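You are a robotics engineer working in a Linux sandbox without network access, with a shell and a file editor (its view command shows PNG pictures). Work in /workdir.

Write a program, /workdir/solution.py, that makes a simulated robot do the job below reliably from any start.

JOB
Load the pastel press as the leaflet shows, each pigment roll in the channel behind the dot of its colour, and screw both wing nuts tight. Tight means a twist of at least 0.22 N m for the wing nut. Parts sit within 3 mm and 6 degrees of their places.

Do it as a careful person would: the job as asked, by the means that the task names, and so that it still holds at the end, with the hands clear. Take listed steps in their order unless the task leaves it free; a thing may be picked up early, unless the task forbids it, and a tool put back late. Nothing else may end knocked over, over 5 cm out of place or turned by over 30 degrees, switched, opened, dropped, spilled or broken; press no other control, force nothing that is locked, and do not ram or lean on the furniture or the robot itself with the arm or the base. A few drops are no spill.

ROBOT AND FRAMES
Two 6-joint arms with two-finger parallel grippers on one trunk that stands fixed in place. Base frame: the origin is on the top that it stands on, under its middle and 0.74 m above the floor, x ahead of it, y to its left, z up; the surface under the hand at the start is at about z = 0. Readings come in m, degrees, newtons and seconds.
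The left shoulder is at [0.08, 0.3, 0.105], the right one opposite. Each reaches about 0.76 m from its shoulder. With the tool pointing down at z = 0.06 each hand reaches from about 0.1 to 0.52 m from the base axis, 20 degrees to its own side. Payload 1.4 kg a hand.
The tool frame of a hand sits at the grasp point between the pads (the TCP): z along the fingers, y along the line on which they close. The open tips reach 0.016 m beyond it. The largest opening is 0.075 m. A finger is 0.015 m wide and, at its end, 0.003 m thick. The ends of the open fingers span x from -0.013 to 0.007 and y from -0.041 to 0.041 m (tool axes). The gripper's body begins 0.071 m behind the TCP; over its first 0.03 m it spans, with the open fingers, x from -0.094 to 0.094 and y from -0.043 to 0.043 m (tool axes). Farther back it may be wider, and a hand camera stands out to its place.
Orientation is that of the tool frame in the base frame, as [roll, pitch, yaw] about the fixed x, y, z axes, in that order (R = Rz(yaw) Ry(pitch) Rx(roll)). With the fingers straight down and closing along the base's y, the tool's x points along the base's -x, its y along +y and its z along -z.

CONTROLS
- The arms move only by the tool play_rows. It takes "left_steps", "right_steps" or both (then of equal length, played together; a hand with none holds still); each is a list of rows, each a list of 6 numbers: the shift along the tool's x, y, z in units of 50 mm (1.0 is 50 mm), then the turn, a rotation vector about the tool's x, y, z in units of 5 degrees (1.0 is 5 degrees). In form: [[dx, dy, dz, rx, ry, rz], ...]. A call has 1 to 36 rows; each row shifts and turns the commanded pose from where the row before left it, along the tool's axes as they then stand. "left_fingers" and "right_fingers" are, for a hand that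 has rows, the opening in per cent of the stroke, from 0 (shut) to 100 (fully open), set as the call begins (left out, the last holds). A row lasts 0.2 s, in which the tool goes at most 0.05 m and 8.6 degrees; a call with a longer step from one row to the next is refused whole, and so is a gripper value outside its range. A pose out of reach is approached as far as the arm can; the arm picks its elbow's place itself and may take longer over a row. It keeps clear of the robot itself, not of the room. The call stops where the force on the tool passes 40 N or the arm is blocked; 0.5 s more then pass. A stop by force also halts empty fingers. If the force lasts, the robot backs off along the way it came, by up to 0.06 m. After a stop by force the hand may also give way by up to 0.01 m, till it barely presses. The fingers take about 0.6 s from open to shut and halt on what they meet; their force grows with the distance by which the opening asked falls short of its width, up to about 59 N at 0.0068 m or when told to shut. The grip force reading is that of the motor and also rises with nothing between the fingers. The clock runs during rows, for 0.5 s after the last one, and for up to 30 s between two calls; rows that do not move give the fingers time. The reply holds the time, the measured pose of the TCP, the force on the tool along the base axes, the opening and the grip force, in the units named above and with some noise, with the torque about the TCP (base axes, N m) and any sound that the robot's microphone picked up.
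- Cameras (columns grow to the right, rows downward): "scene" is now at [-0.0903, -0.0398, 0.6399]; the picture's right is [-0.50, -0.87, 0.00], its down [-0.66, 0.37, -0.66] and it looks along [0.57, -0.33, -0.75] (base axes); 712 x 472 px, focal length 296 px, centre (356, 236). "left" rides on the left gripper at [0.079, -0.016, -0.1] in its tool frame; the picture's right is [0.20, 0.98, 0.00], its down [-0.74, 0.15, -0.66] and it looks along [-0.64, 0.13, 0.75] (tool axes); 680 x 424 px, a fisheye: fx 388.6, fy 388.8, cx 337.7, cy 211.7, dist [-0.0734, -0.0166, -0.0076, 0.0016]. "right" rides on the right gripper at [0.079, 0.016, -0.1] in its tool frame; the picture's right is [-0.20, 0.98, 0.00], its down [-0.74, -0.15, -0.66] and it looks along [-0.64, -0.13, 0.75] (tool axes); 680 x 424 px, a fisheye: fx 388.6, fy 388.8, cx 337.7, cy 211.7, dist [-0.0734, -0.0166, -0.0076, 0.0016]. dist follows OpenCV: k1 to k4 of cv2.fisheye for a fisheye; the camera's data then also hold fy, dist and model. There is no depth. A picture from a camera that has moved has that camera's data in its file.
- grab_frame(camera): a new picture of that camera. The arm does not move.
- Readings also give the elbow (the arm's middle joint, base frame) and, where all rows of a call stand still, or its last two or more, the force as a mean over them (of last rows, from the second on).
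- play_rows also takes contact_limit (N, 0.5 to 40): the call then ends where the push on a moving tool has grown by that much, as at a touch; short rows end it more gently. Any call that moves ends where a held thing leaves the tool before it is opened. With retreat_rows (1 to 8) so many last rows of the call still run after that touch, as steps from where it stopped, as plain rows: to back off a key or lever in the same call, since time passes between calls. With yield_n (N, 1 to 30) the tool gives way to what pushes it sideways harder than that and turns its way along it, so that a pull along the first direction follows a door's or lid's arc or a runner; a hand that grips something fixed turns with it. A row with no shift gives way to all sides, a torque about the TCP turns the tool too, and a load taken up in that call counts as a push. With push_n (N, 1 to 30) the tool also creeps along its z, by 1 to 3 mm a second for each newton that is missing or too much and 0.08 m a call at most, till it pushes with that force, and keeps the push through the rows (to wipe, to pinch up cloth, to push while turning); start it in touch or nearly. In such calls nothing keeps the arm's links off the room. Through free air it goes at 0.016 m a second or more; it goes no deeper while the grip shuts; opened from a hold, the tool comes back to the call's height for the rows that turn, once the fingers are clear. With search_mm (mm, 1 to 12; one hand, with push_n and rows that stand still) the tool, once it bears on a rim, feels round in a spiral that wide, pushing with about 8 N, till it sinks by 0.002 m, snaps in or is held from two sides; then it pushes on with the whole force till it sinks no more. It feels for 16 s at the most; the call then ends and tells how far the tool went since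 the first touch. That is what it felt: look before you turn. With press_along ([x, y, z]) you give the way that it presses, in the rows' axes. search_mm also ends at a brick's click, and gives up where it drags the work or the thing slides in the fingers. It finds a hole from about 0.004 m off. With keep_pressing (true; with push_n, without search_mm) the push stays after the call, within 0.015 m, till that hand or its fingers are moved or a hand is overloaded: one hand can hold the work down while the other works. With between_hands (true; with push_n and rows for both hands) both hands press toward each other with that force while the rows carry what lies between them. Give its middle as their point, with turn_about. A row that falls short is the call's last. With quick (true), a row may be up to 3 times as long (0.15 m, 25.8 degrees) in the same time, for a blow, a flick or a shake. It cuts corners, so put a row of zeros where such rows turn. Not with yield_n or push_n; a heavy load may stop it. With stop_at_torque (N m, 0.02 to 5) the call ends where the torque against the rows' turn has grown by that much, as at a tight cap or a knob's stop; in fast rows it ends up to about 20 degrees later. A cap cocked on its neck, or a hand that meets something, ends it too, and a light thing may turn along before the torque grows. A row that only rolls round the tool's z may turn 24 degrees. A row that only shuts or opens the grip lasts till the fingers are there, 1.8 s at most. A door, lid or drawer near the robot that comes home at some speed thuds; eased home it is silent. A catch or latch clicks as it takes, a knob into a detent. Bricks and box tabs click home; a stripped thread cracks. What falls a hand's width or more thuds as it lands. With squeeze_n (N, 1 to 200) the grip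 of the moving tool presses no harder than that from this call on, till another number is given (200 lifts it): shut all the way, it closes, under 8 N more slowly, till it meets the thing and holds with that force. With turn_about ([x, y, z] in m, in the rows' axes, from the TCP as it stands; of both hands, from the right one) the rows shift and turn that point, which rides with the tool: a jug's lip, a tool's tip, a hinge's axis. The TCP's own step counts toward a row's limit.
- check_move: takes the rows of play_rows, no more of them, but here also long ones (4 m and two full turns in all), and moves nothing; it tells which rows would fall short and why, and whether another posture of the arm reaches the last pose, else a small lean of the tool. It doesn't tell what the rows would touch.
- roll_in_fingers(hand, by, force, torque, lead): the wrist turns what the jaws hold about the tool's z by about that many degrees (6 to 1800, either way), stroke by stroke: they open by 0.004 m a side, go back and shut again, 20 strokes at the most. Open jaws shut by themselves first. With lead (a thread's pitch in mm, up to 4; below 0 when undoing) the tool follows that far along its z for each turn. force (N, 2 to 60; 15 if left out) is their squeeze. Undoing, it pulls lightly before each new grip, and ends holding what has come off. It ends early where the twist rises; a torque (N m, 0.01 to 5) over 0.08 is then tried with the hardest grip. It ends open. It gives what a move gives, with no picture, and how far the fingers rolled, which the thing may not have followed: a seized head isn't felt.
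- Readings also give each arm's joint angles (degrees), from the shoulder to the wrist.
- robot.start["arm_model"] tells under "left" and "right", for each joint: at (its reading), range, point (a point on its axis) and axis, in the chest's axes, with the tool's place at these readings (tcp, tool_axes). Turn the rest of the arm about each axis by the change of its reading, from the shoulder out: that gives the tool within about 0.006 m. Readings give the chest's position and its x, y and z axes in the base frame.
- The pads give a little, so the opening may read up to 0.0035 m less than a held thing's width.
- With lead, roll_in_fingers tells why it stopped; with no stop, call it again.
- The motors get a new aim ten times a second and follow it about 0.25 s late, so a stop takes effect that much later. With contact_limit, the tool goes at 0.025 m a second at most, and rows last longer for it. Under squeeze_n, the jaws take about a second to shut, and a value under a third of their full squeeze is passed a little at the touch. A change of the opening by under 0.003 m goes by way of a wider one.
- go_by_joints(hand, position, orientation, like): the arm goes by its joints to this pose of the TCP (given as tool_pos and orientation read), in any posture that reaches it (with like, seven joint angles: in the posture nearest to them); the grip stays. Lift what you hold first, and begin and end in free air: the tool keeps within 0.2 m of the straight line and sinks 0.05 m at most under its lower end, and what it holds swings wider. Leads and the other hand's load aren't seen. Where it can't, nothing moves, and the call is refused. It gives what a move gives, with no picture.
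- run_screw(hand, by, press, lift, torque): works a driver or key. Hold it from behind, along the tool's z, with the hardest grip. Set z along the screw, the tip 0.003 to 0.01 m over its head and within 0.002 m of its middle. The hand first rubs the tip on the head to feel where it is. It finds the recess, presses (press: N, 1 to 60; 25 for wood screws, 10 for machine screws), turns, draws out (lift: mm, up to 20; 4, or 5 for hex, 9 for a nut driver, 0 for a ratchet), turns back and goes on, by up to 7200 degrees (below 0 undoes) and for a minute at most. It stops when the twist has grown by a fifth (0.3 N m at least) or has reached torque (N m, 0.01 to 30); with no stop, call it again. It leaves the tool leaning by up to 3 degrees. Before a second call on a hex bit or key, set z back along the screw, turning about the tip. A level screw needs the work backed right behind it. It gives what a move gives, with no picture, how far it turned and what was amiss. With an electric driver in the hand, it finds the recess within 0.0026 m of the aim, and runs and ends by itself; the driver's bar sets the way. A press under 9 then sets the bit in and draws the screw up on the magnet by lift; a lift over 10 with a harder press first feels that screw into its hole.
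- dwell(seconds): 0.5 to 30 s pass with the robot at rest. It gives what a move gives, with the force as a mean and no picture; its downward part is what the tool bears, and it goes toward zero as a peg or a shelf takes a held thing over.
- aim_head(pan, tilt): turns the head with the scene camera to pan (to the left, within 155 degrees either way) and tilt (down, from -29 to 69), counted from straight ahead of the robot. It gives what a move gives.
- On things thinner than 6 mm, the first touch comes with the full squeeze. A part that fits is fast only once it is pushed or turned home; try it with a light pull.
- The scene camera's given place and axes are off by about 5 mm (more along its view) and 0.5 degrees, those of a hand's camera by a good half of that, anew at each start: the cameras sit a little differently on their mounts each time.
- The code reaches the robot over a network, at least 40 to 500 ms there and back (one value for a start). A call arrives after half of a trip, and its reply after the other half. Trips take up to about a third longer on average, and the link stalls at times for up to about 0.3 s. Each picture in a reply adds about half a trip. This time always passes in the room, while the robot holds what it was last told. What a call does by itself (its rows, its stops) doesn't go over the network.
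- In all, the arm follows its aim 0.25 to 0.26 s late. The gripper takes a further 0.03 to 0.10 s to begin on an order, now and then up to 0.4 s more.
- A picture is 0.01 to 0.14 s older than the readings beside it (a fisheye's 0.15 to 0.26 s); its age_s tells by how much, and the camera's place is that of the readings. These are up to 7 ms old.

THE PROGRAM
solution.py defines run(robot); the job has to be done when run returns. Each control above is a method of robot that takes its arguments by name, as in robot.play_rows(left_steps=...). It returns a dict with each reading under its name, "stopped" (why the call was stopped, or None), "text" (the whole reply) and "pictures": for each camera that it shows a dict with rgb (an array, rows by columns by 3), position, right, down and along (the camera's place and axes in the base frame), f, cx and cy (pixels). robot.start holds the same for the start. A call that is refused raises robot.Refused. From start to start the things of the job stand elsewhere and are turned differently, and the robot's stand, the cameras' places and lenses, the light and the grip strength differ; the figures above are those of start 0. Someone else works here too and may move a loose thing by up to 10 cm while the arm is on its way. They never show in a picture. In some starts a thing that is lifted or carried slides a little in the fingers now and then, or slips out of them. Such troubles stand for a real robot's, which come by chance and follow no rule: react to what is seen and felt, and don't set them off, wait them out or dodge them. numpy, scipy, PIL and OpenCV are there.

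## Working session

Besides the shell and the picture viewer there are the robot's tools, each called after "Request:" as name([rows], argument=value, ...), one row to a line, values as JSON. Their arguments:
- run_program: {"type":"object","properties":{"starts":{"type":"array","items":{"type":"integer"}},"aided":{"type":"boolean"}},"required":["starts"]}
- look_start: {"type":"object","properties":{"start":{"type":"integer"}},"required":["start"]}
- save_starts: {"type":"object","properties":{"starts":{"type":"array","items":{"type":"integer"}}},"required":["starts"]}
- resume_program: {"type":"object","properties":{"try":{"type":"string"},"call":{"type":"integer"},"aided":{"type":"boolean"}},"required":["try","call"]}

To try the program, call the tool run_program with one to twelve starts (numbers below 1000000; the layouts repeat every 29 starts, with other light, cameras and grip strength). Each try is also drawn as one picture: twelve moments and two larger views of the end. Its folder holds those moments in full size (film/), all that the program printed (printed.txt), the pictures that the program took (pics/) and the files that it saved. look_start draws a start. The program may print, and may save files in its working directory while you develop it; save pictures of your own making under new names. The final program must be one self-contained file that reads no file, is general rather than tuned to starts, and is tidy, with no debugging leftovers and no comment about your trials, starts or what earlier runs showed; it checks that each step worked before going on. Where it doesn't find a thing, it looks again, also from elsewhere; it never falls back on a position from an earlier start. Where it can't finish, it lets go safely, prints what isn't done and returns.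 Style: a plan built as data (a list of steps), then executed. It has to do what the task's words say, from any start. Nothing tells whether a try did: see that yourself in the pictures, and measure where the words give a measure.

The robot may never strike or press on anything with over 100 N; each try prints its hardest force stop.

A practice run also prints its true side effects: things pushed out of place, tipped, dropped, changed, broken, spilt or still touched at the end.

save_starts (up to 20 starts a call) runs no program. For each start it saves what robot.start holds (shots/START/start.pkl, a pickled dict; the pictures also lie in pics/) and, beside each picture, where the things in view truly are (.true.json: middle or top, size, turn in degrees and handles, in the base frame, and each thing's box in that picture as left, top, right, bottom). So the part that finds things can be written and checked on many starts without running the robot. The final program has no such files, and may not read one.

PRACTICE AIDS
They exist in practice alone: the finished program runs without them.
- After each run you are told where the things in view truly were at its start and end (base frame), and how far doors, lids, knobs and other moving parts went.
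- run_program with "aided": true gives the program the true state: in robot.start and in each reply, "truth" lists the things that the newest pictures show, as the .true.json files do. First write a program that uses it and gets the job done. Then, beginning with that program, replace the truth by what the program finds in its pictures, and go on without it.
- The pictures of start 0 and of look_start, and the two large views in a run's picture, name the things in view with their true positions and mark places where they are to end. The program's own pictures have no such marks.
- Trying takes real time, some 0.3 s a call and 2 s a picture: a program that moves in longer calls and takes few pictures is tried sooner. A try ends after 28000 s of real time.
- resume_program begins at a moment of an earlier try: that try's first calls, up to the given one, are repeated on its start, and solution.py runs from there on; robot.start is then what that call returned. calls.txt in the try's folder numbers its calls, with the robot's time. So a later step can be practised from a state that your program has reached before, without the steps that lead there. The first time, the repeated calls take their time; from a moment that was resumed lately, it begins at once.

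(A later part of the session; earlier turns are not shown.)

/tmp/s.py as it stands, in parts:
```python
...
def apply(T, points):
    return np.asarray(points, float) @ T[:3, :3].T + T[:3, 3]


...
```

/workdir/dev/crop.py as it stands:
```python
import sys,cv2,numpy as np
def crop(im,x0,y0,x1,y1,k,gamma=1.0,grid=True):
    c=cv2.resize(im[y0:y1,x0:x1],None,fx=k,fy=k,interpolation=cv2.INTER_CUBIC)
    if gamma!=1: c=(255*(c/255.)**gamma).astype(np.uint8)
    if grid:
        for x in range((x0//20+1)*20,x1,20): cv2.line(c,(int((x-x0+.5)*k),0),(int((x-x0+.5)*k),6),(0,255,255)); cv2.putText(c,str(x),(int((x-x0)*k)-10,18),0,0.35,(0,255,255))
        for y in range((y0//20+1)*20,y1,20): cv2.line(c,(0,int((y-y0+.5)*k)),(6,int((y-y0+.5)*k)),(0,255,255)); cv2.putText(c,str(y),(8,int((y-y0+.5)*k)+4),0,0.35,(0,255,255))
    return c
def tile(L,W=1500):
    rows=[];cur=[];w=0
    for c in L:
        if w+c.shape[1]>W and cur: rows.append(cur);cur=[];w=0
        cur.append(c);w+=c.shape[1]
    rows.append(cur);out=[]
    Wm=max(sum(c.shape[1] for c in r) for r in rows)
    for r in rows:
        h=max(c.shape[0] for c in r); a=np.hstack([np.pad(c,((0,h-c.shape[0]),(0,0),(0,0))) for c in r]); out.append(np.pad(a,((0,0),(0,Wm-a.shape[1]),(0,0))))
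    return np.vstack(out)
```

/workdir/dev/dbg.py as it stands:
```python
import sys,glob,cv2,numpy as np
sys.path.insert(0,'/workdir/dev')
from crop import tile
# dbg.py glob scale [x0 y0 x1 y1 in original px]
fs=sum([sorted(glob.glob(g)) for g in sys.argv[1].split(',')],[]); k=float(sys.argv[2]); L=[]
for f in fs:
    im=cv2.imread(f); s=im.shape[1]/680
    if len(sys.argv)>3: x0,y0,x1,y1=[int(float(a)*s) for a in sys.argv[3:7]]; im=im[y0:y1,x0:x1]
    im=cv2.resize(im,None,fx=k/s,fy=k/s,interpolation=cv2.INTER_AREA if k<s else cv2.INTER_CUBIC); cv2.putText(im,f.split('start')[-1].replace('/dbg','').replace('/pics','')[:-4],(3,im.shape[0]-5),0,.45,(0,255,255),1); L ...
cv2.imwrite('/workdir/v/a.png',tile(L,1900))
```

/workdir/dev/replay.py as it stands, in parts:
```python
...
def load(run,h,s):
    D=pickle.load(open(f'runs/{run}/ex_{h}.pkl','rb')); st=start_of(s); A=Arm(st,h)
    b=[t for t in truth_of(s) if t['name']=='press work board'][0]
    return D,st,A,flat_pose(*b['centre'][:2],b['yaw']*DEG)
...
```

Request:
run_program(starts=[276,267,272,261,262,263,264,265,268,271,273,275], aided=true)

```text
start 276: the program ran to its end; ended at 1481 s after 532 calls; force stops 0; side effects: none; picture: runs/048_start276/film.png
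truly, at the start (base frame, m): lower mould middle [0.761, -0.409, 0.019], turned 74.0 degrees; steel-backed upper mould middle [0.61, -0.61, 0.02], turned -132.0 degrees; blue pigment roll middle [0.313, -0.168, 0.026], turned 135.0 degrees; yellow pigment roll middle [0.274, -0.129, 0.026], turned 135.0 degrees; red pigment roll middle [0.347, -0.171, 0.026], turned -138.0 degrees; wing nut middle [0.426, -0.094, 0.023], turned -26.0 degrees; wing nut middle [0.362, -0.055, 0.023], turned 135.0 degrees; press work board middle [0.521, -0.327, 0.011], turned 135.0 degrees; press bed middle [0.525, -0.323, 0.042], turned 135.0 degrees; leaflet middle [0.277, -0.504, 0.133], turned 131.0 degrees
truly, at the end (base frame, m): lower mould middle [0.521, -0.327, 0.033], turned -46.0 degrees; steel-backed upper mould middle [0.521, -0.327, 0.052], turned 134.0 degrees; wing nut middle [0.569, -0.376, 0.074], turned -31.0 degrees; wing nut middle [0.473, -0.278, 0.074], turned 160.0 degrees; press bed middle [0.525, -0.323, 0.042], turned 134.0 degrees; press work board middle [0.521, -0.327, 0.011], turned 135.0 degrees; leaflet middle [0.255, -0.538, 0.133], turned 140.0 degrees
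done, cpu 77

start 267: the program ran to its end; ended at 1392 s after 442 calls; force stops 0; side effects: none; picture: runs/048_start267/film.png
truly, at the start (base frame, m): lower mould middle [0.767, -0.455, 0.019], turned -83.0 degrees; steel-backed upper mould middle [0.552, -0.519, 0.02], turned 159.0 degrees; blue pigment roll middle [0.242, -0.168, 0.026], turned 135.0 degrees; yellow pigment roll middle [0.203, -0.129, 0.026], turned 135.0 degrees; red pigment roll middle [0.281, -0.207, 0.026], turned 135.0 degrees; wing nut middle [0.351, -0.115, 0.023], turned 135.0 degrees; wing nut middle [0.29, -0.035, 0.023], turned -29.0 degrees; press bed middle [0.455, -0.323, 0.042], turned 135.0 degrees; press work board middle [0.45, -0.327, 0.011], turned 135.0 degrees; leaflet middle [0.242, -0.561, 0.133], turned 138.0 degrees
truly, at the end (base frame, m): lower mould middle [0.45, -0.327, 0.033], turned -46.0 degrees; steel-backed upper mould middle [0.45, -0.327, 0.052], turned 134.0 degrees; wing nut middle [0.403, -0.278, 0.074], turned 165.0 degrees; wing nut middle [0.498, -0.375, 0.074], turned -25.0 degrees; press bed middle [0.454, -0.323, 0.042], turned 134.0 degrees; press work board middle [0.45, -0.327, 0.011], turned 135.0 degrees; leaflet middle [0.228, -0.58, 0.133], turned 143.0 degrees
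screw the far wing nut tight: right hand out of reach, approached as far as the arm can
screw the far wing nut tight: right hand out of reach, approached as far as the arm can
screw the far wing nut tight: right hand out of reach, approached as far as the arm can
while drawing back: right hand out of reach, approached as far as the arm can
screw the far wing nut tight: right hand out of reach, approached as far as the arm can
screw the far wing nut tight: right hand out of reach, approached as far as the arm can
screw the far wing nut tight: right hand out of reach, approached as far as the arm can
while drawing back: right hand out of reach, approached as far as the arm can
done, cpu 71

start 272: the program ran to its end; ended at 2118 s after 781 calls; force stops 1, the hardest at 40 N; side effects: none; picture: runs/048_start272/film.png
truly, at the start (base frame, m): lower mould middle [0.746, 0.255, 0.017], turned 156.0 degrees; steel-backed upper mould middle [0.797, 0.084, 0.02], turned -55.0 degrees; blue pigment roll middle [0.29, 0.052, 0.026], turned 180.0 degrees; yellow pigment roll middle [0.235, 0.052, 0.026], turned 180.0 degrees; red pigment roll middle [0.345, 0.052, 0.026], turned 180.0 degrees; wing nut middle [0.328, 0.158, 0.023], turned 111.0 degrees; wing nut middle [0.245, 0.167, 0.023], turned 180.0 degrees; leaflet middle [0.629, -0.221, 0.133], turned 169.0 degrees; press bed middle [0.55, 0.093, 0.042], turned 180.0 degrees; press work board middle [0.55, 0.087, 0.011], turned 180.0 degrees
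truly, at the end (base frame, m): lower mould middle [0.551, 0.087, 0.033], turned 179.0 degrees; steel-backed upper mould middle [0.551, 0.087, 0.052], turned -1.0 degrees; wing nut middle [0.619, 0.086, 0.074], turned 107.0 degrees; wing nut middle [0.483, 0.088, 0.074], turned 138.0 degrees; press bed middle [0.551, 0.093, 0.042], turned 179.0 degrees; press work board middle [0.551, 0.087, 0.011], turned 180.0 degrees; leaflet middle [0.629, -0.221, 0.133], turned 169.0 degrees
done, cpu 120

start 261: the program ran to its end; ended at 1503 s after 549 calls; force stops 0; side effects: none; picture: runs/048_start261/film.png
truly, at the start (base frame, m): lower mould middle [0.793, -0.362, 0.016], turned -52.0 degrees; steel-backed upper mould middle [0.612, -0.497, 0.02], turned -109.0 degrees; blue pigment roll middle [0.313, -0.168, 0.026], turned 135.0 degrees; yellow pigment roll middle [0.274, -0.129, 0.026], turned 135.0 degrees; red pigment roll middle [0.351, -0.207, 0.026], turned 135.0 degrees; wing nut middle [0.422, -0.115, 0.023], turned 135.0 degrees; wing nut middle [0.343, -0.046, 0.023], turned 70.0 degrees; press work board middle [0.521, -0.327, 0.011], turned 135.0 degrees; press bed middle [0.525, -0.323, 0.042], turned 135.0 degrees; leaflet middle [0.266, -0.52, 0.133], turned 143.0 degrees
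truly, at the end (base frame, m): lower mould middle [0.521, -0.327, 0.033], turned -46.0 degrees; steel-backed upper mould middle [0.521, -0.327, 0.052], turned 134.0 degrees; wing nut middle [0.569, -0.375, 0.074], turned 147.0 degrees; wing nut middle [0.474, -0.278, 0.074], turned -24.0 degrees; press bed middle [0.525, -0.323, 0.042], turned 134.0 degrees; press work board middle [0.521, -0.327, 0.011], turned 135.0 degrees; leaflet middle [0.225, -0.58, 0.133], turned 146.0 degrees
set the upper mould on the studs: there is no clear way for the arm
set the upper mould on the studs: stopped in row 8 (right hand): the held thing left the tool
set the upper mould on the studs: stopped in row 8 (right hand): the held thing left the tool
done, cpu 87

start 262: the program ran to its end; ended at 1195 s after 410 calls; force stops 0; side effects: none; picture: runs/048_start262/film.png
truly, at the start (base frame, m): lower mould middle [0.728, -0.396, 0.019], turned 89.0 degrees; steel-backed upper mould middle [0.6, -0.523, 0.02], turned 175.0 degrees; blue pigment roll middle [0.242, -0.098, 0.026], turned 135.0 degrees; yellow pigment roll middle [0.203, -0.059, 0.026], turned 135.0 degrees; red pigment roll middle [0.281, -0.136, 0.026], turned 135.0 degrees; wing nut middle [0.351, -0.045, 0.023], turned 135.0 degrees; wing nut middle [0.291, 0.016, 0.023], turned 135.0 degrees; press bed middle [0.455, -0.252, 0.042], turned 135.0 degrees; press work board middle [0.45, -0.257, 0.011], turned 135.0 degrees; leaflet middle [0.282, -0.529, 0.133], turned 140.0 degrees
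truly, at the end (base frame, m): lower mould middle [0.45, -0.256, 0.033], turned 134.0 degrees; steel-backed upper mould middle [0.45, -0.256, 0.052], turned 134.0 degrees; wing nut middle [0.402, -0.208, 0.074], turned 178.0 degrees; wing nut middle [0.498, -0.305, 0.074], turned 27.0 degrees; press bed middle [0.454, -0.252, 0.042], turned 134.0 degrees; press work board middle [0.45, -0.256, 0.011], turned 135.0 degrees; leaflet middle [0.282, -0.529, 0.133], turned 140.0 degrees
done, cpu 62

start 263: the program ran to its end; ended at 1246 s after 420 calls; force stops 0; side effects: none; picture: runs/048_start263/film.png
truly, at the start (base frame, m): lower mould middle [0.777, -0.356, 0.018], turned -77.0 degrees; steel-backed upper mould middle [0.61, -0.195, 0.019], turned 7.0 degrees; blue pigment roll middle [0.242, -0.098, 0.026], turned 135.0 degrees; yellow pigment roll middle [0.203, -0.059, 0.026], turned 135.0 degrees; red pigment roll middle [0.281, -0.136, 0.026], turned 135.0 degrees; wing nut middle [0.329, -0.047, 0.023], turned -144.0 degrees; wing nut middle [0.291, 0.016, 0.023], turned 135.0 degrees; press bed middle [0.455, -0.252, 0.042], turned 135.0 degrees; press work board middle [0.45, -0.257, 0.011], turned 135.0 degrees; leaflet middle [0.283, -0.533, 0.133], turned 139.0 degrees
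truly, at the end (base frame, m): lower mould middle [0.45, -0.256, 0.033], turned -46.0 degrees; steel-backed upper mould middle [0.45, -0.256, 0.052], turned -46.0 degrees; wing nut middle [0.403, -0.208, 0.074], turned -158.0 degrees; wing nut middle [0.498, -0.305, 0.074], turned -2.0 degrees; press bed middle [0.455, -0.252, 0.042], turned 134.0 degrees; press work board middle [0.45, -0.256, 0.011], turned 135.0 degrees; leaflet middle [0.283, -0.533, 0.133], turned 139.0 degrees
done, cpu 64

start 264: the program ran to its end; ended at 1238 s after 397 calls; force stops 0; side effects: none; picture: runs/048_start264/film.png
truly, at the start (base frame, m): lower mould middle [0.725, -0.407, 0.019], turned 161.0 degrees; blue pigment roll middle [0.242, -0.168, 0.026], turned 135.0 degrees; yellow pigment roll middle [0.203, -0.129, 0.026], turned 135.0 degrees; red pigment roll middle [0.281, -0.207, 0.026], turned 135.0 degrees; wing nut middle [0.345, -0.132, 0.023], turned -37.0 degrees; wing nut middle [0.291, -0.055, 0.023], turned 135.0 degrees; press bed middle [0.455, -0.323, 0.042], turned 135.0 degrees; press work board middle [0.45, -0.327, 0.011], turned 135.0 degrees; leaflet middle [0.232, -0.544, 0.133], turned 125.0 degrees
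truly, at the end (base frame, m): lower mould middle [0.45, -0.326, 0.033], turned 134.0 degrees; steel-backed upper mould middle [0.45, -0.326, 0.052], turned 134.0 degrees; wing nut middle [0.403, -0.278, 0.074], turned -14.0 degrees; wing nut middle [0.498, -0.375, 0.074], turned 22.0 degrees; press bed middle [0.455, -0.323, 0.042], turned 134.0 degrees; press work board middle [0.45, -0.327, 0.011], turned 135.0 degrees; leaflet middle [0.208, -0.567, 0.133], turned 133.0 degrees
set the lower mould on the studs: stopped in row 13 (right hand): the held thing left the tool
done, cpu 61

start 265: the program ran to its end; ended at 2005 s after 690 calls; force stops 0; side effects: none; picture: runs/048_start265/film.png
truly, at the start (base frame, m): lower mould middle [0.634, -0.453, 0.019], turned 49.0 degrees; steel-backed upper mould middle [0.605, -0.188, 0.019], turned -165.0 degrees; blue pigment roll middle [0.242, -0.098, 0.026], turned 135.0 degrees; yellow pigment roll middle [0.203, -0.059, 0.026], turned 135.0 degrees; red pigment roll middle [0.281, -0.136, 0.026], turned 135.0 degrees; wing nut middle [0.351, -0.045, 0.023], turned 135.0 degrees; wing nut middle [0.291, 0.016, 0.023], turned 135.0 degrees; press bed middle [0.455, -0.252, 0.042], turned 135.0 degrees; press work board middle [0.45, -0.257, 0.011], turned 135.0 degrees; leaflet middle [0.289, -0.535, 0.133], turned 122.0 degrees
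truly, at the end (base frame, m): lower mould middle [0.449, -0.256, 0.033], turned -46.0 degrees; steel-backed upper mould middle [0.45, -0.256, 0.052], turned 134.0 degrees; wing nut middle [0.403, -0.208, 0.074], turned -165.0 degrees; wing nut middle [0.498, -0.305, 0.074], turned 5.0 degrees; press bed middle [0.454, -0.252, 0.042], turned 134.0 degrees; press work board middle [0.45, -0.256, 0.011], turned 135.0 degrees; leaflet middle [0.261, -0.56, 0.133], turned 131.0 degrees
lay the first roll: the fingers did not close on the yellow roll
screw the near wing nut tight: stopped in row 20 (right hand): the held thing left the tool
screw the near wing nut tight: the second wing nut is not where it was seen
screw the near wing nut tight: the second wing nut does not go onto its stud
screw the near wing nut tight: the second wing nut does not go onto its stud
screw the near wing nut tight: the second wing nut does not go onto its stud
done, cpu 94

start 268: the program ran to its end; ended at 1231 s after 401 calls; force stops 0; side effects: none; picture: runs/048_start268/film.png
truly, at the start (base frame, m): lower mould middle [0.554, -0.181, 0.019], turned -67.0 degrees; steel-backed upper mould middle [0.66, -0.54, 0.02], turned 180.0 degrees; blue pigment roll middle [0.242, -0.098, 0.026], turned 135.0 degrees; yellow pigment roll middle [0.203, -0.059, 0.026], turned 135.0 degrees; red pigment roll middle [0.281, -0.136, 0.026], turned 135.0 degrees; wing nut middle [0.351, -0.045, 0.023], turned 135.0 degrees; wing nut middle [0.291, 0.016, 0.023], turned 135.0 degrees; press bed middle [0.455, -0.252, 0.042], turned 135.0 degrees; press work board middle [0.45, -0.257, 0.011], turned 135.0 degrees; leaflet middle [0.282, -0.518, 0.133], turned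 131.0 degrees
truly, at the end (base frame, m): lower mould middle [0.45, -0.257, 0.033], turned -46.0 degrees; steel-backed upper mould middle [0.45, -0.256, 0.052], turned 135.0 degrees; wing nut middle [0.403, -0.208, 0.074], turned 160.0 degrees; wing nut middle [0.498, -0.305, 0.074], turned 6.0 degrees; press bed middle [0.455, -0.252, 0.042], turned 134.0 degrees; press work board middle [0.45, -0.256, 0.011], turned 135.0 degrees; leaflet middle [0.258, -0.548, 0.133], turned 140.0 degrees
set the lower mould on the studs: the lower mould is not where it was seen
done, cpu 62

start 271: the program ran to its end; ended at 1264 s after 428 calls; force stops 0; side effects: none; picture: runs/048_start271/film.png
truly, at the start (base frame, m): lower mould middle [0.741, -0.455, 0.019], turned -82.0 degrees; steel-backed upper mould middle [0.593, -0.614, 0.02], turned 86.0 degrees; blue pigment roll middle [0.242, -0.168, 0.026], turned 135.0 degrees; yellow pigment roll middle [0.203, -0.129, 0.026], turned 135.0 degrees; red pigment roll middle [0.281, -0.207, 0.026], turned 135.0 degrees; wing nut middle [0.351, -0.115, 0.023], turned 135.0 degrees; wing nut middle [0.291, -0.055, 0.023], turned 135.0 degrees; press bed middle [0.455, -0.323, 0.042], turned 135.0 degrees; press work board middle [0.45, -0.327, 0.011], turned 135.0 degrees; leaflet middle [0.22, -0.551, 0.133], turned 131.0 degrees
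truly, at the end (base frame, m): lower mould middle [0.45, -0.327, 0.033], turned -46.0 degrees; steel-backed upper mould middle [0.45, -0.326, 0.052], turned 135.0 degrees; wing nut middle [0.498, -0.376, 0.074], turned -165.0 degrees; wing nut middle [0.403, -0.278, 0.074], turned -12.0 degrees; press bed middle [0.454, -0.323, 0.042], turned 134.0 degrees; press work board middle [0.45, -0.327, 0.011], turned 135.0 degrees; leaflet middle [0.22, -0.553, 0.133], turned 132.0 degrees
done, cpu 64

start 273: the program ran to its end; ended at 1136 s after 374 calls; force stops 0; side effects: none; picture: runs/048_start273/film.png
truly, at the start (base frame, m): lower mould middle [0.733, -0.518, 0.019], turned 8.0 degrees; steel-backed upper mould middle [0.395, -0.419, 0.02], turned 145.0 degrees; blue pigment roll middle [0.242, -0.168, 0.026], turned 135.0 degrees; yellow pigment roll middle [0.203, -0.129, 0.026], turned 135.0 degrees; red pigment roll middle [0.251, -0.194, 0.026], turned 148.0 degrees; wing nut middle [0.351, -0.115, 0.023], turned 135.0 degrees; wing nut middle [0.301, -0.073, 0.023], turned 96.0 degrees; press bed middle [0.455, -0.323, 0.042], turned 135.0 degrees; press work board middle [0.45, -0.327, 0.011], turned 135.0 degrees; leaflet middle [0.275, -0.541, 0.133], turned 132.0 degrees
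truly, at the end (base frame, m): lower mould middle [0.45, -0.328, 0.033], turned -46.0 degrees; steel-backed upper mould middle [0.451, -0.327, 0.052], turned 134.0 degrees; wing nut middle [0.498, -0.376, 0.074], turned 153.0 degrees; wing nut middle [0.403, -0.279, 0.074], turned 27.0 degrees; press bed middle [0.455, -0.323, 0.042], turned 134.0 degrees; press work board middle [0.45, -0.327, 0.011], turned 135.0 degrees; leaflet middle [0.26, -0.558, 0.133], turned 137.0 degrees
done, cpu 59

start 275: the program ran to its end; ended at 1507 s after 552 calls; force stops 0; side effects: none; picture: runs/048_start275/film.png
truly, at the start (base frame, m): lower mould middle [0.774, -0.415, 0.019], turned -103.0 degrees; steel-backed upper mould middle [0.589, -0.231, 0.02], turned 137.0 degrees; blue pigment roll middle [0.313, -0.168, 0.026], turned 135.0 degrees; yellow pigment roll middle [0.274, -0.129, 0.026], turned 135.0 degrees; red pigment roll middle [0.351, -0.207, 0.026], turned 135.0 degrees; wing nut middle [0.441, -0.108, 0.023], turned 71.0 degrees; wing nut middle [0.362, -0.055, 0.023], turned 135.0 degrees; press work board middle [0.521, -0.327, 0.011], turned 135.0 degrees; press bed middle [0.525, -0.323, 0.042], turned 135.0 degrees; leaflet middle [0.26, -0.514, 0.133], turned 138.0 degrees
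truly, at the end (base frame, m): lower mould middle [0.521, -0.327, 0.033], turned 134.0 degrees; steel-backed upper mould middle [0.521, -0.327, 0.052], turned 134.0 degrees; wing nut middle [0.568, -0.375, 0.074], turned -36.0 degrees; wing nut middle [0.473, -0.278, 0.074], turned 147.0 degrees; press bed middle [0.525, -0.323, 0.042], turned 134.0 degrees; press work board middle [0.521, -0.327, 0.011], turned 135.0 degrees; leaflet middle [0.252, -0.526, 0.133], turned 142.0 degrees
lay the third roll: the red roll is not where it was seen
lay the third roll: the red roll is not where it was seen
screw the far wing nut tight: the first wing nut is not where it was seen
screw the far wing nut tight: the first wing nut does not go onto its stud
done, cpu 81
```

```bash
cd /workdir; grep -v -E "fix|survey|found|cal |over studs|track (red|blue|yellow)|held (red|blue|yellow)|gripped|roll|channel|spin" runs/048_start261/log.txt | awk '/STEP 5/,/STEP 11/' | sed 's/options=\[[^]]*\]//' | cut -c1-190
```

```text
STEP 5 set the lower mould on the studs cpu 13
33 track lower mould share 0.76 n 217 by=[ 0.4 -0.  -0.1  0.2  0.   0.1] true=[-0.1 -0.8  0.2]
35 track lower mould share 0.79 n 173 by=[ 0.6 -0.7 -2.2 -0.5  0.  -0.1] true=[0.3 0.3 2.3]
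37 track lower mould share 0.73 n 218 by=[-0.5  1.2 -0.4  0.2 -0.   0.2] true=[-0.3 -0.7  3. ]
39 track lower mould share 0.68 n 244 by=[ 0.4 -0.8  0.5  0.1  0.1  0.4] true=[ 0.  -0.   2.3]
43 over hole miss=[ 0.3 -0.6  3.7  0.3 -0.2 -0.3]
46 hooked miss=[-1.5 -0.8  4.1 -0.2 -1.1 -0.2] F=[ 3.1 -0.5  3.1]
48 pulled way=[-46.194 -19.134   0.   ] miss=[-1.3  0.4  3.   0.4 -0.  -0.2] F=[-0.9  0.3  0.9]
51 track lower mould share 0.79 n 251 by=[ 5.9  7.4 -0.5 -0.2 -0.  -2.6] true=[ 0.  -0.6  0.5]
51 carry plan lean=52.5 at=[-73.93   -1.665  22.513] askew=11. to=[ 0.488 -0.459]
53 track lower mould share 0.81 n 206 by=[-0.3 -0.7 -1.5  0.   0.2  0. ] true=[ 0.7 -0.1  1.9]
55 track lower mould share 0.80 n 210 by=[ 0.  -0.4 -0.6  0.   0.1 -0.1] true=[0.9 0.2 2.6]
60 at lower mould miss=[ 0.6 -0.1  1.9  0.3  0.   0.1]
65 carried
69 track lower mould share 0.90 n 233 by=[ 2.6 -4.3  0.6  0.1  0.2 -5.2] true=[ 0.7 -0.7 -0.6]
71 track lower mould share 0.87 n 211 by=[ 0.4  0.1 -0.2 -0.2 -0.   0.2] true=[ 0.3 -0.6 -0.4]
73 track lower mould share 0.82 n 240 by=[-0.1 -0.1 -0.1 -0.1  0.  -0.1] true=[ 0.4 -0.5 -0.3]
75 at lower mould miss=[ 0.1  0.4 -0.3  0.1  0.1  0.1]
78 held lower mould share 0.78 n 248 by=[ 0.6  0.3  0.1  0.2 -0.  -0.1] true=[ 0.3  0.9 -0.8]
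80 held lower mould share 0.75 n 247 by=[ 0. -0.  0. -0. -0. -0.] true=[ 0.4 -0.2  0.3]
82 held lower mould share 0.77 n 248 by=[ 0. -0. -0. -0.  0. -0.] true=[0.3 0.1 0.5]
85 held lower mould share 0.78 n 248 by=[-0.  0. -0.  0.  0.  0.] true=[ 0.5 -0.4 -0. ]
88 held lower mould share 0.79 n 249 by=[ 0. -0. -0.  0.  0. -0.] true=[-0.1 -0.4  0.1]
89 threading off=[[ -0.    0.  -12.7] [ -0.   -0.1 -12.8]] F=[1.  0.3 0. ]
90 down off=[[ 0.7 -0.3 -0.2] [ 0.7  0.2 -0.3]] F=[-2.5  0.   0.7]
92 track lower mould share 0.84 n 206 by=[ 0.5 -0.2  0.2 -0.1 -0.2  0.3] true=[ 0.2 -0.5 -0.2]
92 seated off=[[-0.5 -0.1  0.4] [-0.5  0.6 -0. ]]
CHECKPOINT s6 92
CHECKPOINT s7 113
CHECKPOINT s8 135
CHECKPOINT s9 154
CHECKPOINT s10 156
STEP 10 set the upper mould on the studs cpu 33
158 track upper mould share 0.75 n 245 by=[-0.   0.1  0.2 -0.   0.  -0. ] true=[-0.8 -0.3  0.4]
158 pull plan seen=32. solved=1. kind=wall hook=[60. 29. 20.] axes=[ 0. 45.  0.] steps=5.
158 push 
162 pushed share 0.79 n 16 gap=0.009 play=0.034 miss=[-0.4 -1.4 -2.4 -0.3 -0.   0.1]
165 pushed share 0.79 n 20 gap=0.018 play=0.028 miss=[-0.8 -1.8 -3.4 -0.5  0.3  0.1]
168 track upper mould share 0.93 n 120 by=[ 1.3 -0.9 -0.2  0.  -0.5 -0.8] true=[0.4 0.6 0.6]
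168 pull plan seen=32. solved=1. kind=wall hook=[60. 29. 20.] axes=[ 0. 45.  0.] steps=5.
170 track upper mould share 0.85 n 165 by=[-0.4  1.1  0.4 -0.6 -0.3 -0.9] true=[-0.9  0.6  0.2]
172 track upper mould share 0.77 n 245 by=[-1.7 -2.   0.1  0.1  0.2  0.5] true=[ 0.4 -1.6  0.1]
176 over hole miss=[ 0.5 -0.   1.8 -0.1 -0.6 -0.3]
178 hooked miss=[-0.5  0.1 -0.8 -0.2  0.2  0.2] F=[-2.8  1.2 -0.1]
180 pulled way=[-36.955  15.307   0.   ] miss=[ -0.9   0.3 -10.8   0.8   1.9  -0.2] F=[-2.8  1.7  1.2]
183 track upper mould share 0.78 n 235 by=[ 2.8 12.4 -0.2 -0.6 -0.2 14.7] true=[-0.5  0.3  0.2]
183 pull plan seen=11. solved=1. kind=wall hook=[-60. -29.  20.] axes=[ 0. 40.  0.] steps=4.
185 track upper mould share 0.94 n 115 by=[-0.4  0.8  0.5 -0.   0.3 -0.2] true=[ 0.4  0.2 -0.4]
185 pull plan seen=11. solved=1. kind=wall hook=[-60. -29.  20.] axes=[ 0. 40.  0.] steps=4.
187 track upper mould share 0.87 n 143 by=[ 1.9  0.7  0.5  2.1  0.7 -1.5] true=[-0.2 -1.7 -0.8]
189 track upper mould share 0.78 n 176 by=[ 0.3 -0.9 -0.2 -0.7 -0.2  0.2] true=[-1.  -1.6 -0.6]
190 over hole miss=[ 0.2  0.1 -0.2 -0.   0.1 -0. ]
192 hooked miss=[-1.3  0.3 -0.9  0.2  0.6 -0.2] F=[ 4.3 -2.5  0.8]
194 pulled way=[-23.381  17.969   0.   ] miss=[ -2.    0.2 -10.5   1.    2.1  -0.1] F=[-1.3 -0.5  0.2]
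197 track upper mould share 0.79 n 249 by=[-7.8 -9.1 -0.4  0.8  0.1  7.7] true=[0.1 0.  0.4]
197 push 
201 pushed share 0.85 n 31 gap=-0.005 play=0.019 miss=[-0.3 -1.2 -1.8 -0.3  0.1 -0.1]
204 pushed share 0.80 n 33 gap=-0.004 play=0.014 miss=[-0.1 -1.4 -2.5 -0.4 -0.1 -0. ]
207 pushed share 0.84 n 32 gap=-0.003 play=0.008 miss=[ 0.  -2.  -2.1 -0.5 -0.  -0. ]
210 pushed share 0.82 n 46 gap=-0.003 play=0.001 miss=[ 0.2 -2.1 -1.9 -0.6 -0.1 -0.1]
213 pushed share 0.93 n 52 gap=-0.002 play=0. miss=[ 0.6 -1.6 -1.8 -0.4 -0.4 -0.1]
214 carry plan lean=52.5 at=[-54.375   3.269  21.513] askew=-22. to=[ 0.585 -0.532]
217 track upper mould share 0.84 n 205 by=[ 0.1 -0.2  0.3 -0.4  0.2  0.2] true=[-0.1 -0.   0. ]
219 track upper mould share 0.82 n 276 by=[-0.2  0.   0.2  0.   0.1  0. ] true=[ 0.   0.2 -0.2]
224 at upper mould miss=[ 0.1  1.2  0.7 -1.3  0.5 -0.5]
226 TROUBLE why=set the upper mould on the studs: there is no clear way for the arm @ fit_mould>within_grasp>carry_closer>go>route
232 track upper mould share 0.72 n 248 by=[-1.4  0.6 -9.  -0.1  2.3  0.2] true=[0.1 0.5 0. ]
232 carry plan lean=35. at=[-52.133   2.364  23.368] askew=-22. to=[ 0.585 -0.531]
234 track upper mould share 0.76 n 253 by=[ 1.3  0.1 -0.4 -0.2  0.1  0.1] true=[-0.9 -0.5  0.4]
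236 track upper mould share 0.74 n 262 by=[ 0.1 -0.1 -0.2 -0.2  0.1  0. ] true=[-1.  -0.5  0.6]
239 at upper mould miss=[0.5 0.6 0.2 0.1 0.1 0.5]
243 carried
247 track upper mould share 0.80 n 193 by=[ 1.8  0.8 -0.1 -0.1  0.2  0.3] true=[-0.6 -0.   0.1]
249 track upper mould share 0.92 n 108 by=[ 0.1 -0.3 -0.  -0.2  0.1 -0.2] true=[-0.6  0.2  0.1]
251 track upper mould share 0.78 n 180 by=[-0.5  0.2  0.1 -0.3 -0.2 -0. ] true=[-0.2 -0.2  0.1]
256 at upper mould miss=[ 0.1  0.2  1.2 -0.   0.2  0.2]
   STOP 258 stopped in row 8 (right hand): the held thing left the tool; the commanded pose is now the measured one
258 TROUBLE why=set the upper mould on the studs: stopped in row 8 (right hand): the held thing left the tool @ fit_mould>pick>move>run>_play>_take
261 track upper mould share 0.86 n 185 by=[-12.7   0.2   0.1  -0.    0.2  -0.4] true=[-0.   0.3 -0.1]
263 track upper mould share 0.92 n 104 by=[ 0.2  0.5 -0.4 -0.3 -0.1  0.1] true=[-0.5 -0.1  0.3]
265 track upper mould share 0.77 n 177 by=[ 0.2 -0.4 -0.1 -0.4 -0.2  0.2] true=[-0.5  0.2  0.4]
269 at upper mould miss=[ 0.7  0.1  0.7 -0.   0.   0.2]
   STOP 271 stopped in row 8 (right hand): the held thing left the tool; the commanded pose is now the measured one
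271 TROUBLE why=set the upper mould on the studs: stopped in row 8 (right hand): the held thing left the tool @ fit_mould>pick>move>run>_play>_take
274 track upper mould share 0.78 n 164 by=[-16.6  -0.   -1.3  -1.5  -0.1  -0.4] true=[-1.7  0.8  1.3]
276 track upper mould share 0.89 n 107 by=[-0.6  0.9  1.1  1.   0.3 -0.1] true=[-1.5 -0.1  0.2]
278 track upper mould share 0.78 n 174 by=[-0.3 -0.5 -0.2 -0.1 -0.2  0.1] true=[-1.   0.2  0.4]
281 at upper mould miss=[ 0.4  0.   1.2 -0.2 -0.   0.2]
284 held upper mould share 0.80 n 214 by=[-0.2  0.2  0.5  0.3  0.1 -0.1] true=[-1.2 -0.1 -1.3]
286 held upper mould share 0.83 n 213 by=[ 0.1  0.  -0.   0.1 -0.  -0. ] true=[-0.1 -1.3 -0.7]
288 held upper mould share 0.83 n 216 by=[ 0.  0.  0.  0.  0. -0.] true=[-0.9  0.1  0.6]
293 held upper mould share 0.83 n 215 by=[ 0.1  0.  -0.   0.  -0.  -0. ] true=[-0.3 -0.6  0.6]
296 held upper mould share 0.83 n 212 by=[ 0. -0. -0. -0.  0. -0.] true=[-0.4  0.4  0.5]
301 held upper mould share 0.82 n 208 by=[ 0.1 -0.  -0.   0.  -0.  -0.1] true=[-0.6 -0.4  0.1]
302 threading off=[[ -0.5   0.6 -12.7] [ -0.5   1.2 -13. ]] F=[-1.4 -0.3 -3.7]
303 down off=[[ 0.5  0.6 -0.1] [ 0.5  1.  -0. ]] F=[-0.4 -1.2 -2.6]
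305 track upper mould share 0.78 n 120 by=[-0.7 -0.5 -0.4 -0.3 -0.2  0. ] true=[-0.9  0.2  0.4]
305 seated off=[[ 0.7  0.4 -0.1] [ 0.7  0.5 -0.6]]
CHECKPOINT s11 305
STEP 11 screw the far wing nut tight cpu 56
```

```bash
cd /workdir; grep -h -E "SHORT" runs/048_*/log.txt | cut -c1-200; grep -B3 -m3 SHORT runs/048_start267/log.txt | cut -c1-200; grep "ranges\|nut plan" runs/048_start267/log.txt | head -4; grep -h "is on stud" runs/048_*/log.txt
```

```text
   SHORT 257 row 3 (row 3: joint 4 at its end (1 is at the shoulder); short by 0.011 m and 1.0 degrees)
   SHORT 259 row 1 (row 1: joint 4 at its end (1 is at the shoulder); short by 0.039 m and 7.0 degrees)
   SHORT 261 row 1 (row 1: joint 4 at its end (1 is at the shoulder); short by 0.032 m and 6.0 degrees)
   SHORT 262 row 8 (row 8: joint 4 at its end (1 is at the shoulder); short by 0.007 m and 0.0 degrees)
   SHORT 296 row 9 (row 9: joint 4 at its end (1 is at the shoulder); short by 0.004 m and 0.0 degrees)
   SHORT 298 row 1 (row 1: joint 4 at its end (1 is at the shoulder); short by 0.034 m and 7.0 degrees)
   SHORT 300 row 1 (row 1: joint 4 at its end (1 is at the shoulder); short by 0.036 m and 6.0 degrees)
   SHORT 301 row 10 (row 10: joint 4 at its end (1 is at the shoulder); short by 0.004 m and 0.0 degrees)
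253 on stud share 0.91 n 59 now=[-1.1  0.1  0.2  0.2  0.1  0.5] z=65.778 yaw=86.533
255    swept left=0. twist=-0.143 T=0.05 opening=16.7
255 stroke lean=30. wings=6.913 turned=180. twist=-0.143
   SHORT 257 row 3 (row 3: joint 4 at its end (1 is at the shoulder); short by 0.011 m and 1.0 degrees)
257 TROUBLE why=screw the far wing nut tight: right hand out of reach, approached as far as the arm can @ fit_nut>tighten>stroke>go>run>_play>_take
258 ranges ranges=[[ 30. 180.] [ 25. 180.] [ 35. 170.] [ 20. 180.]]
   SHORT 259 row 1 (row 1: joint 4 at its end (1 is at the shoulder); short by 0.039 m and 7.0 degrees)
259 TROUBLE why=screw the far wing nut tight: right hand out of reach, approached as far as the arm can @ fit_nut>tighten>stroke>go>run>_play>_take
260 ranges ranges=[[ 30. 180.] [ 25. 180.] [ 35. 170.] [ 20. 180.]]
   SHORT 261 row 1 (row 1: joint 4 at its end (1 is at the shoulder); short by 0.032 m and 6.0 degrees)
198 nut plan merit=10.435 lean=30. span=170.
226 ranges ranges=[[ 30. 180.] [ 25. 180.] [ 35. 170.] [ 20. 180.]]
258 ranges ranges=[[ 30. 180.] [ 25. 180.] [ 35. 170.] [ 20. 180.]]
260 ranges ranges=[[ 30. 180.] [ 25. 180.] [ 35. 170.] [ 20. 180.]]
```

```bash
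cd /workdir; cat > dev/leaf.py <<'EOF'
from lab import *
for run in sys.argv[1:]:
  for d in sorted(glob.glob('/workdir/runs/'+run)):
    first=None; last=None; out=[]
    for f in sorted(glob.glob(d+'/views/*.pkl')):
        _,kw=pickle.load(open(f,'rb')); t=kw['truth'].get('leaflet')
        if not t or kw['leaflet'] is None: continue
        c=np.r_[t[0]['centre'][:2]]; e=apply(kw['leaflet'],(0,.0965,0))
        if first is None: first=(c,e)
        now=(round(np.linalg.norm(c-first[0])/MM),round(np.linalg.norm(e-first[1])/MM))
        if now!=last: out.append(f"{int(f[-8:-4])}{kw['tag'][:2]}:{now[0]}/{now[1]}")
        last=now
    if len(out)>1: print(d[-12:],' '.join(out))
EOF
cd dev; python leaf.py '048_*' '046_*'; cd ..; python dev/dbg.py 'runs/048_start261/dbg/0213*,runs/048_start261/dbg/0232*,runs/048_start261/dbg/0251*,runs/048_start261/dbg/0261*' 0.55
```

```text
048_start261 8le:0/0 13ca:0/10 162pu:7/12 165pu:13/16 201pu:19/17 204pu:26/24 207pu:32/31 210pu:39/38 213pu:46/45 217tr:53/45 219tr:61/45 232tr:73/45
048_start262 8le:0/0 10ca:0/18
048_start263 8le:0/0 10ca:0/3
048_start264 8le:0/0 10ca:0/30 30pu:3/30 33pu:8/29 36pu:14/28 39pu:20/30 148pu:21/31 151pu:27/33 154pu:33/36
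048_start265 8le:0/0 10ca:0/4 30pu:7/9 33pu:13/15 36pu:19/21 39pu:24/26 42pu:30/32 63pu:38/39
048_start267 8le:0/0 58pu:10/8 61pu:16/14 64pu:24/22
048_start268 8le:0/0 10ca:0/1 45pu:6/6 48pu:11/11 51pu:18/18 151pu:22/22 154pu:28/28 157pu:33/33 160pu:38/39
048_start271 8le:0/0 10ca:0/6 171tr:2/6
048_start272 8le:0/0 10ca:0/1
048_start273 8le:0/0 10ca:0/3 30pu:6/9 33pu:12/19 36pu:17/24 39pu:23/26
048_start275 8le:0/0 10ca:0/3 30pu:9/14 33pu:14/19
048_start276 8le:0/0 10ca:0/1 30pu:6/10 33pu:13/16 36pu:18/21 39pu:24/27 42pu:30/32 45pu:37/38 207tr:40/38
046_start237 8le:0/0 10ca:0/1 30pu:7/7 33pu:13/13 36pu:18/18 39pu:24/25 42pu:30/30 45pu:35/36 178pu:43/44 181tr:45/44
046_start238 8le:0/0 16ca:0/20
046_start245 8le:0/0 10ca:0/3 135pu:11/18 138pu:16/25
046_start247 8le:0/0 10ca:0/1 30pu:5/4 33pu:11/10 36pu:16/15 39pu:23/21 42pu:28/26 45pu:33/32 48pu:39/37 51pu:45/42
046_start251 8le:0/0 162pu:8/8 165pu:16/16 168pu:24/23 171pu:32/31 174pu:37/38 245on:38/38
046_start254 8le:0/0 10ca:0/1 121pu:8/9 124pu:13/14 127pu:19/20 130pu:24/25 133pu:31/32 136pu:37/38 139tr:39/38
```

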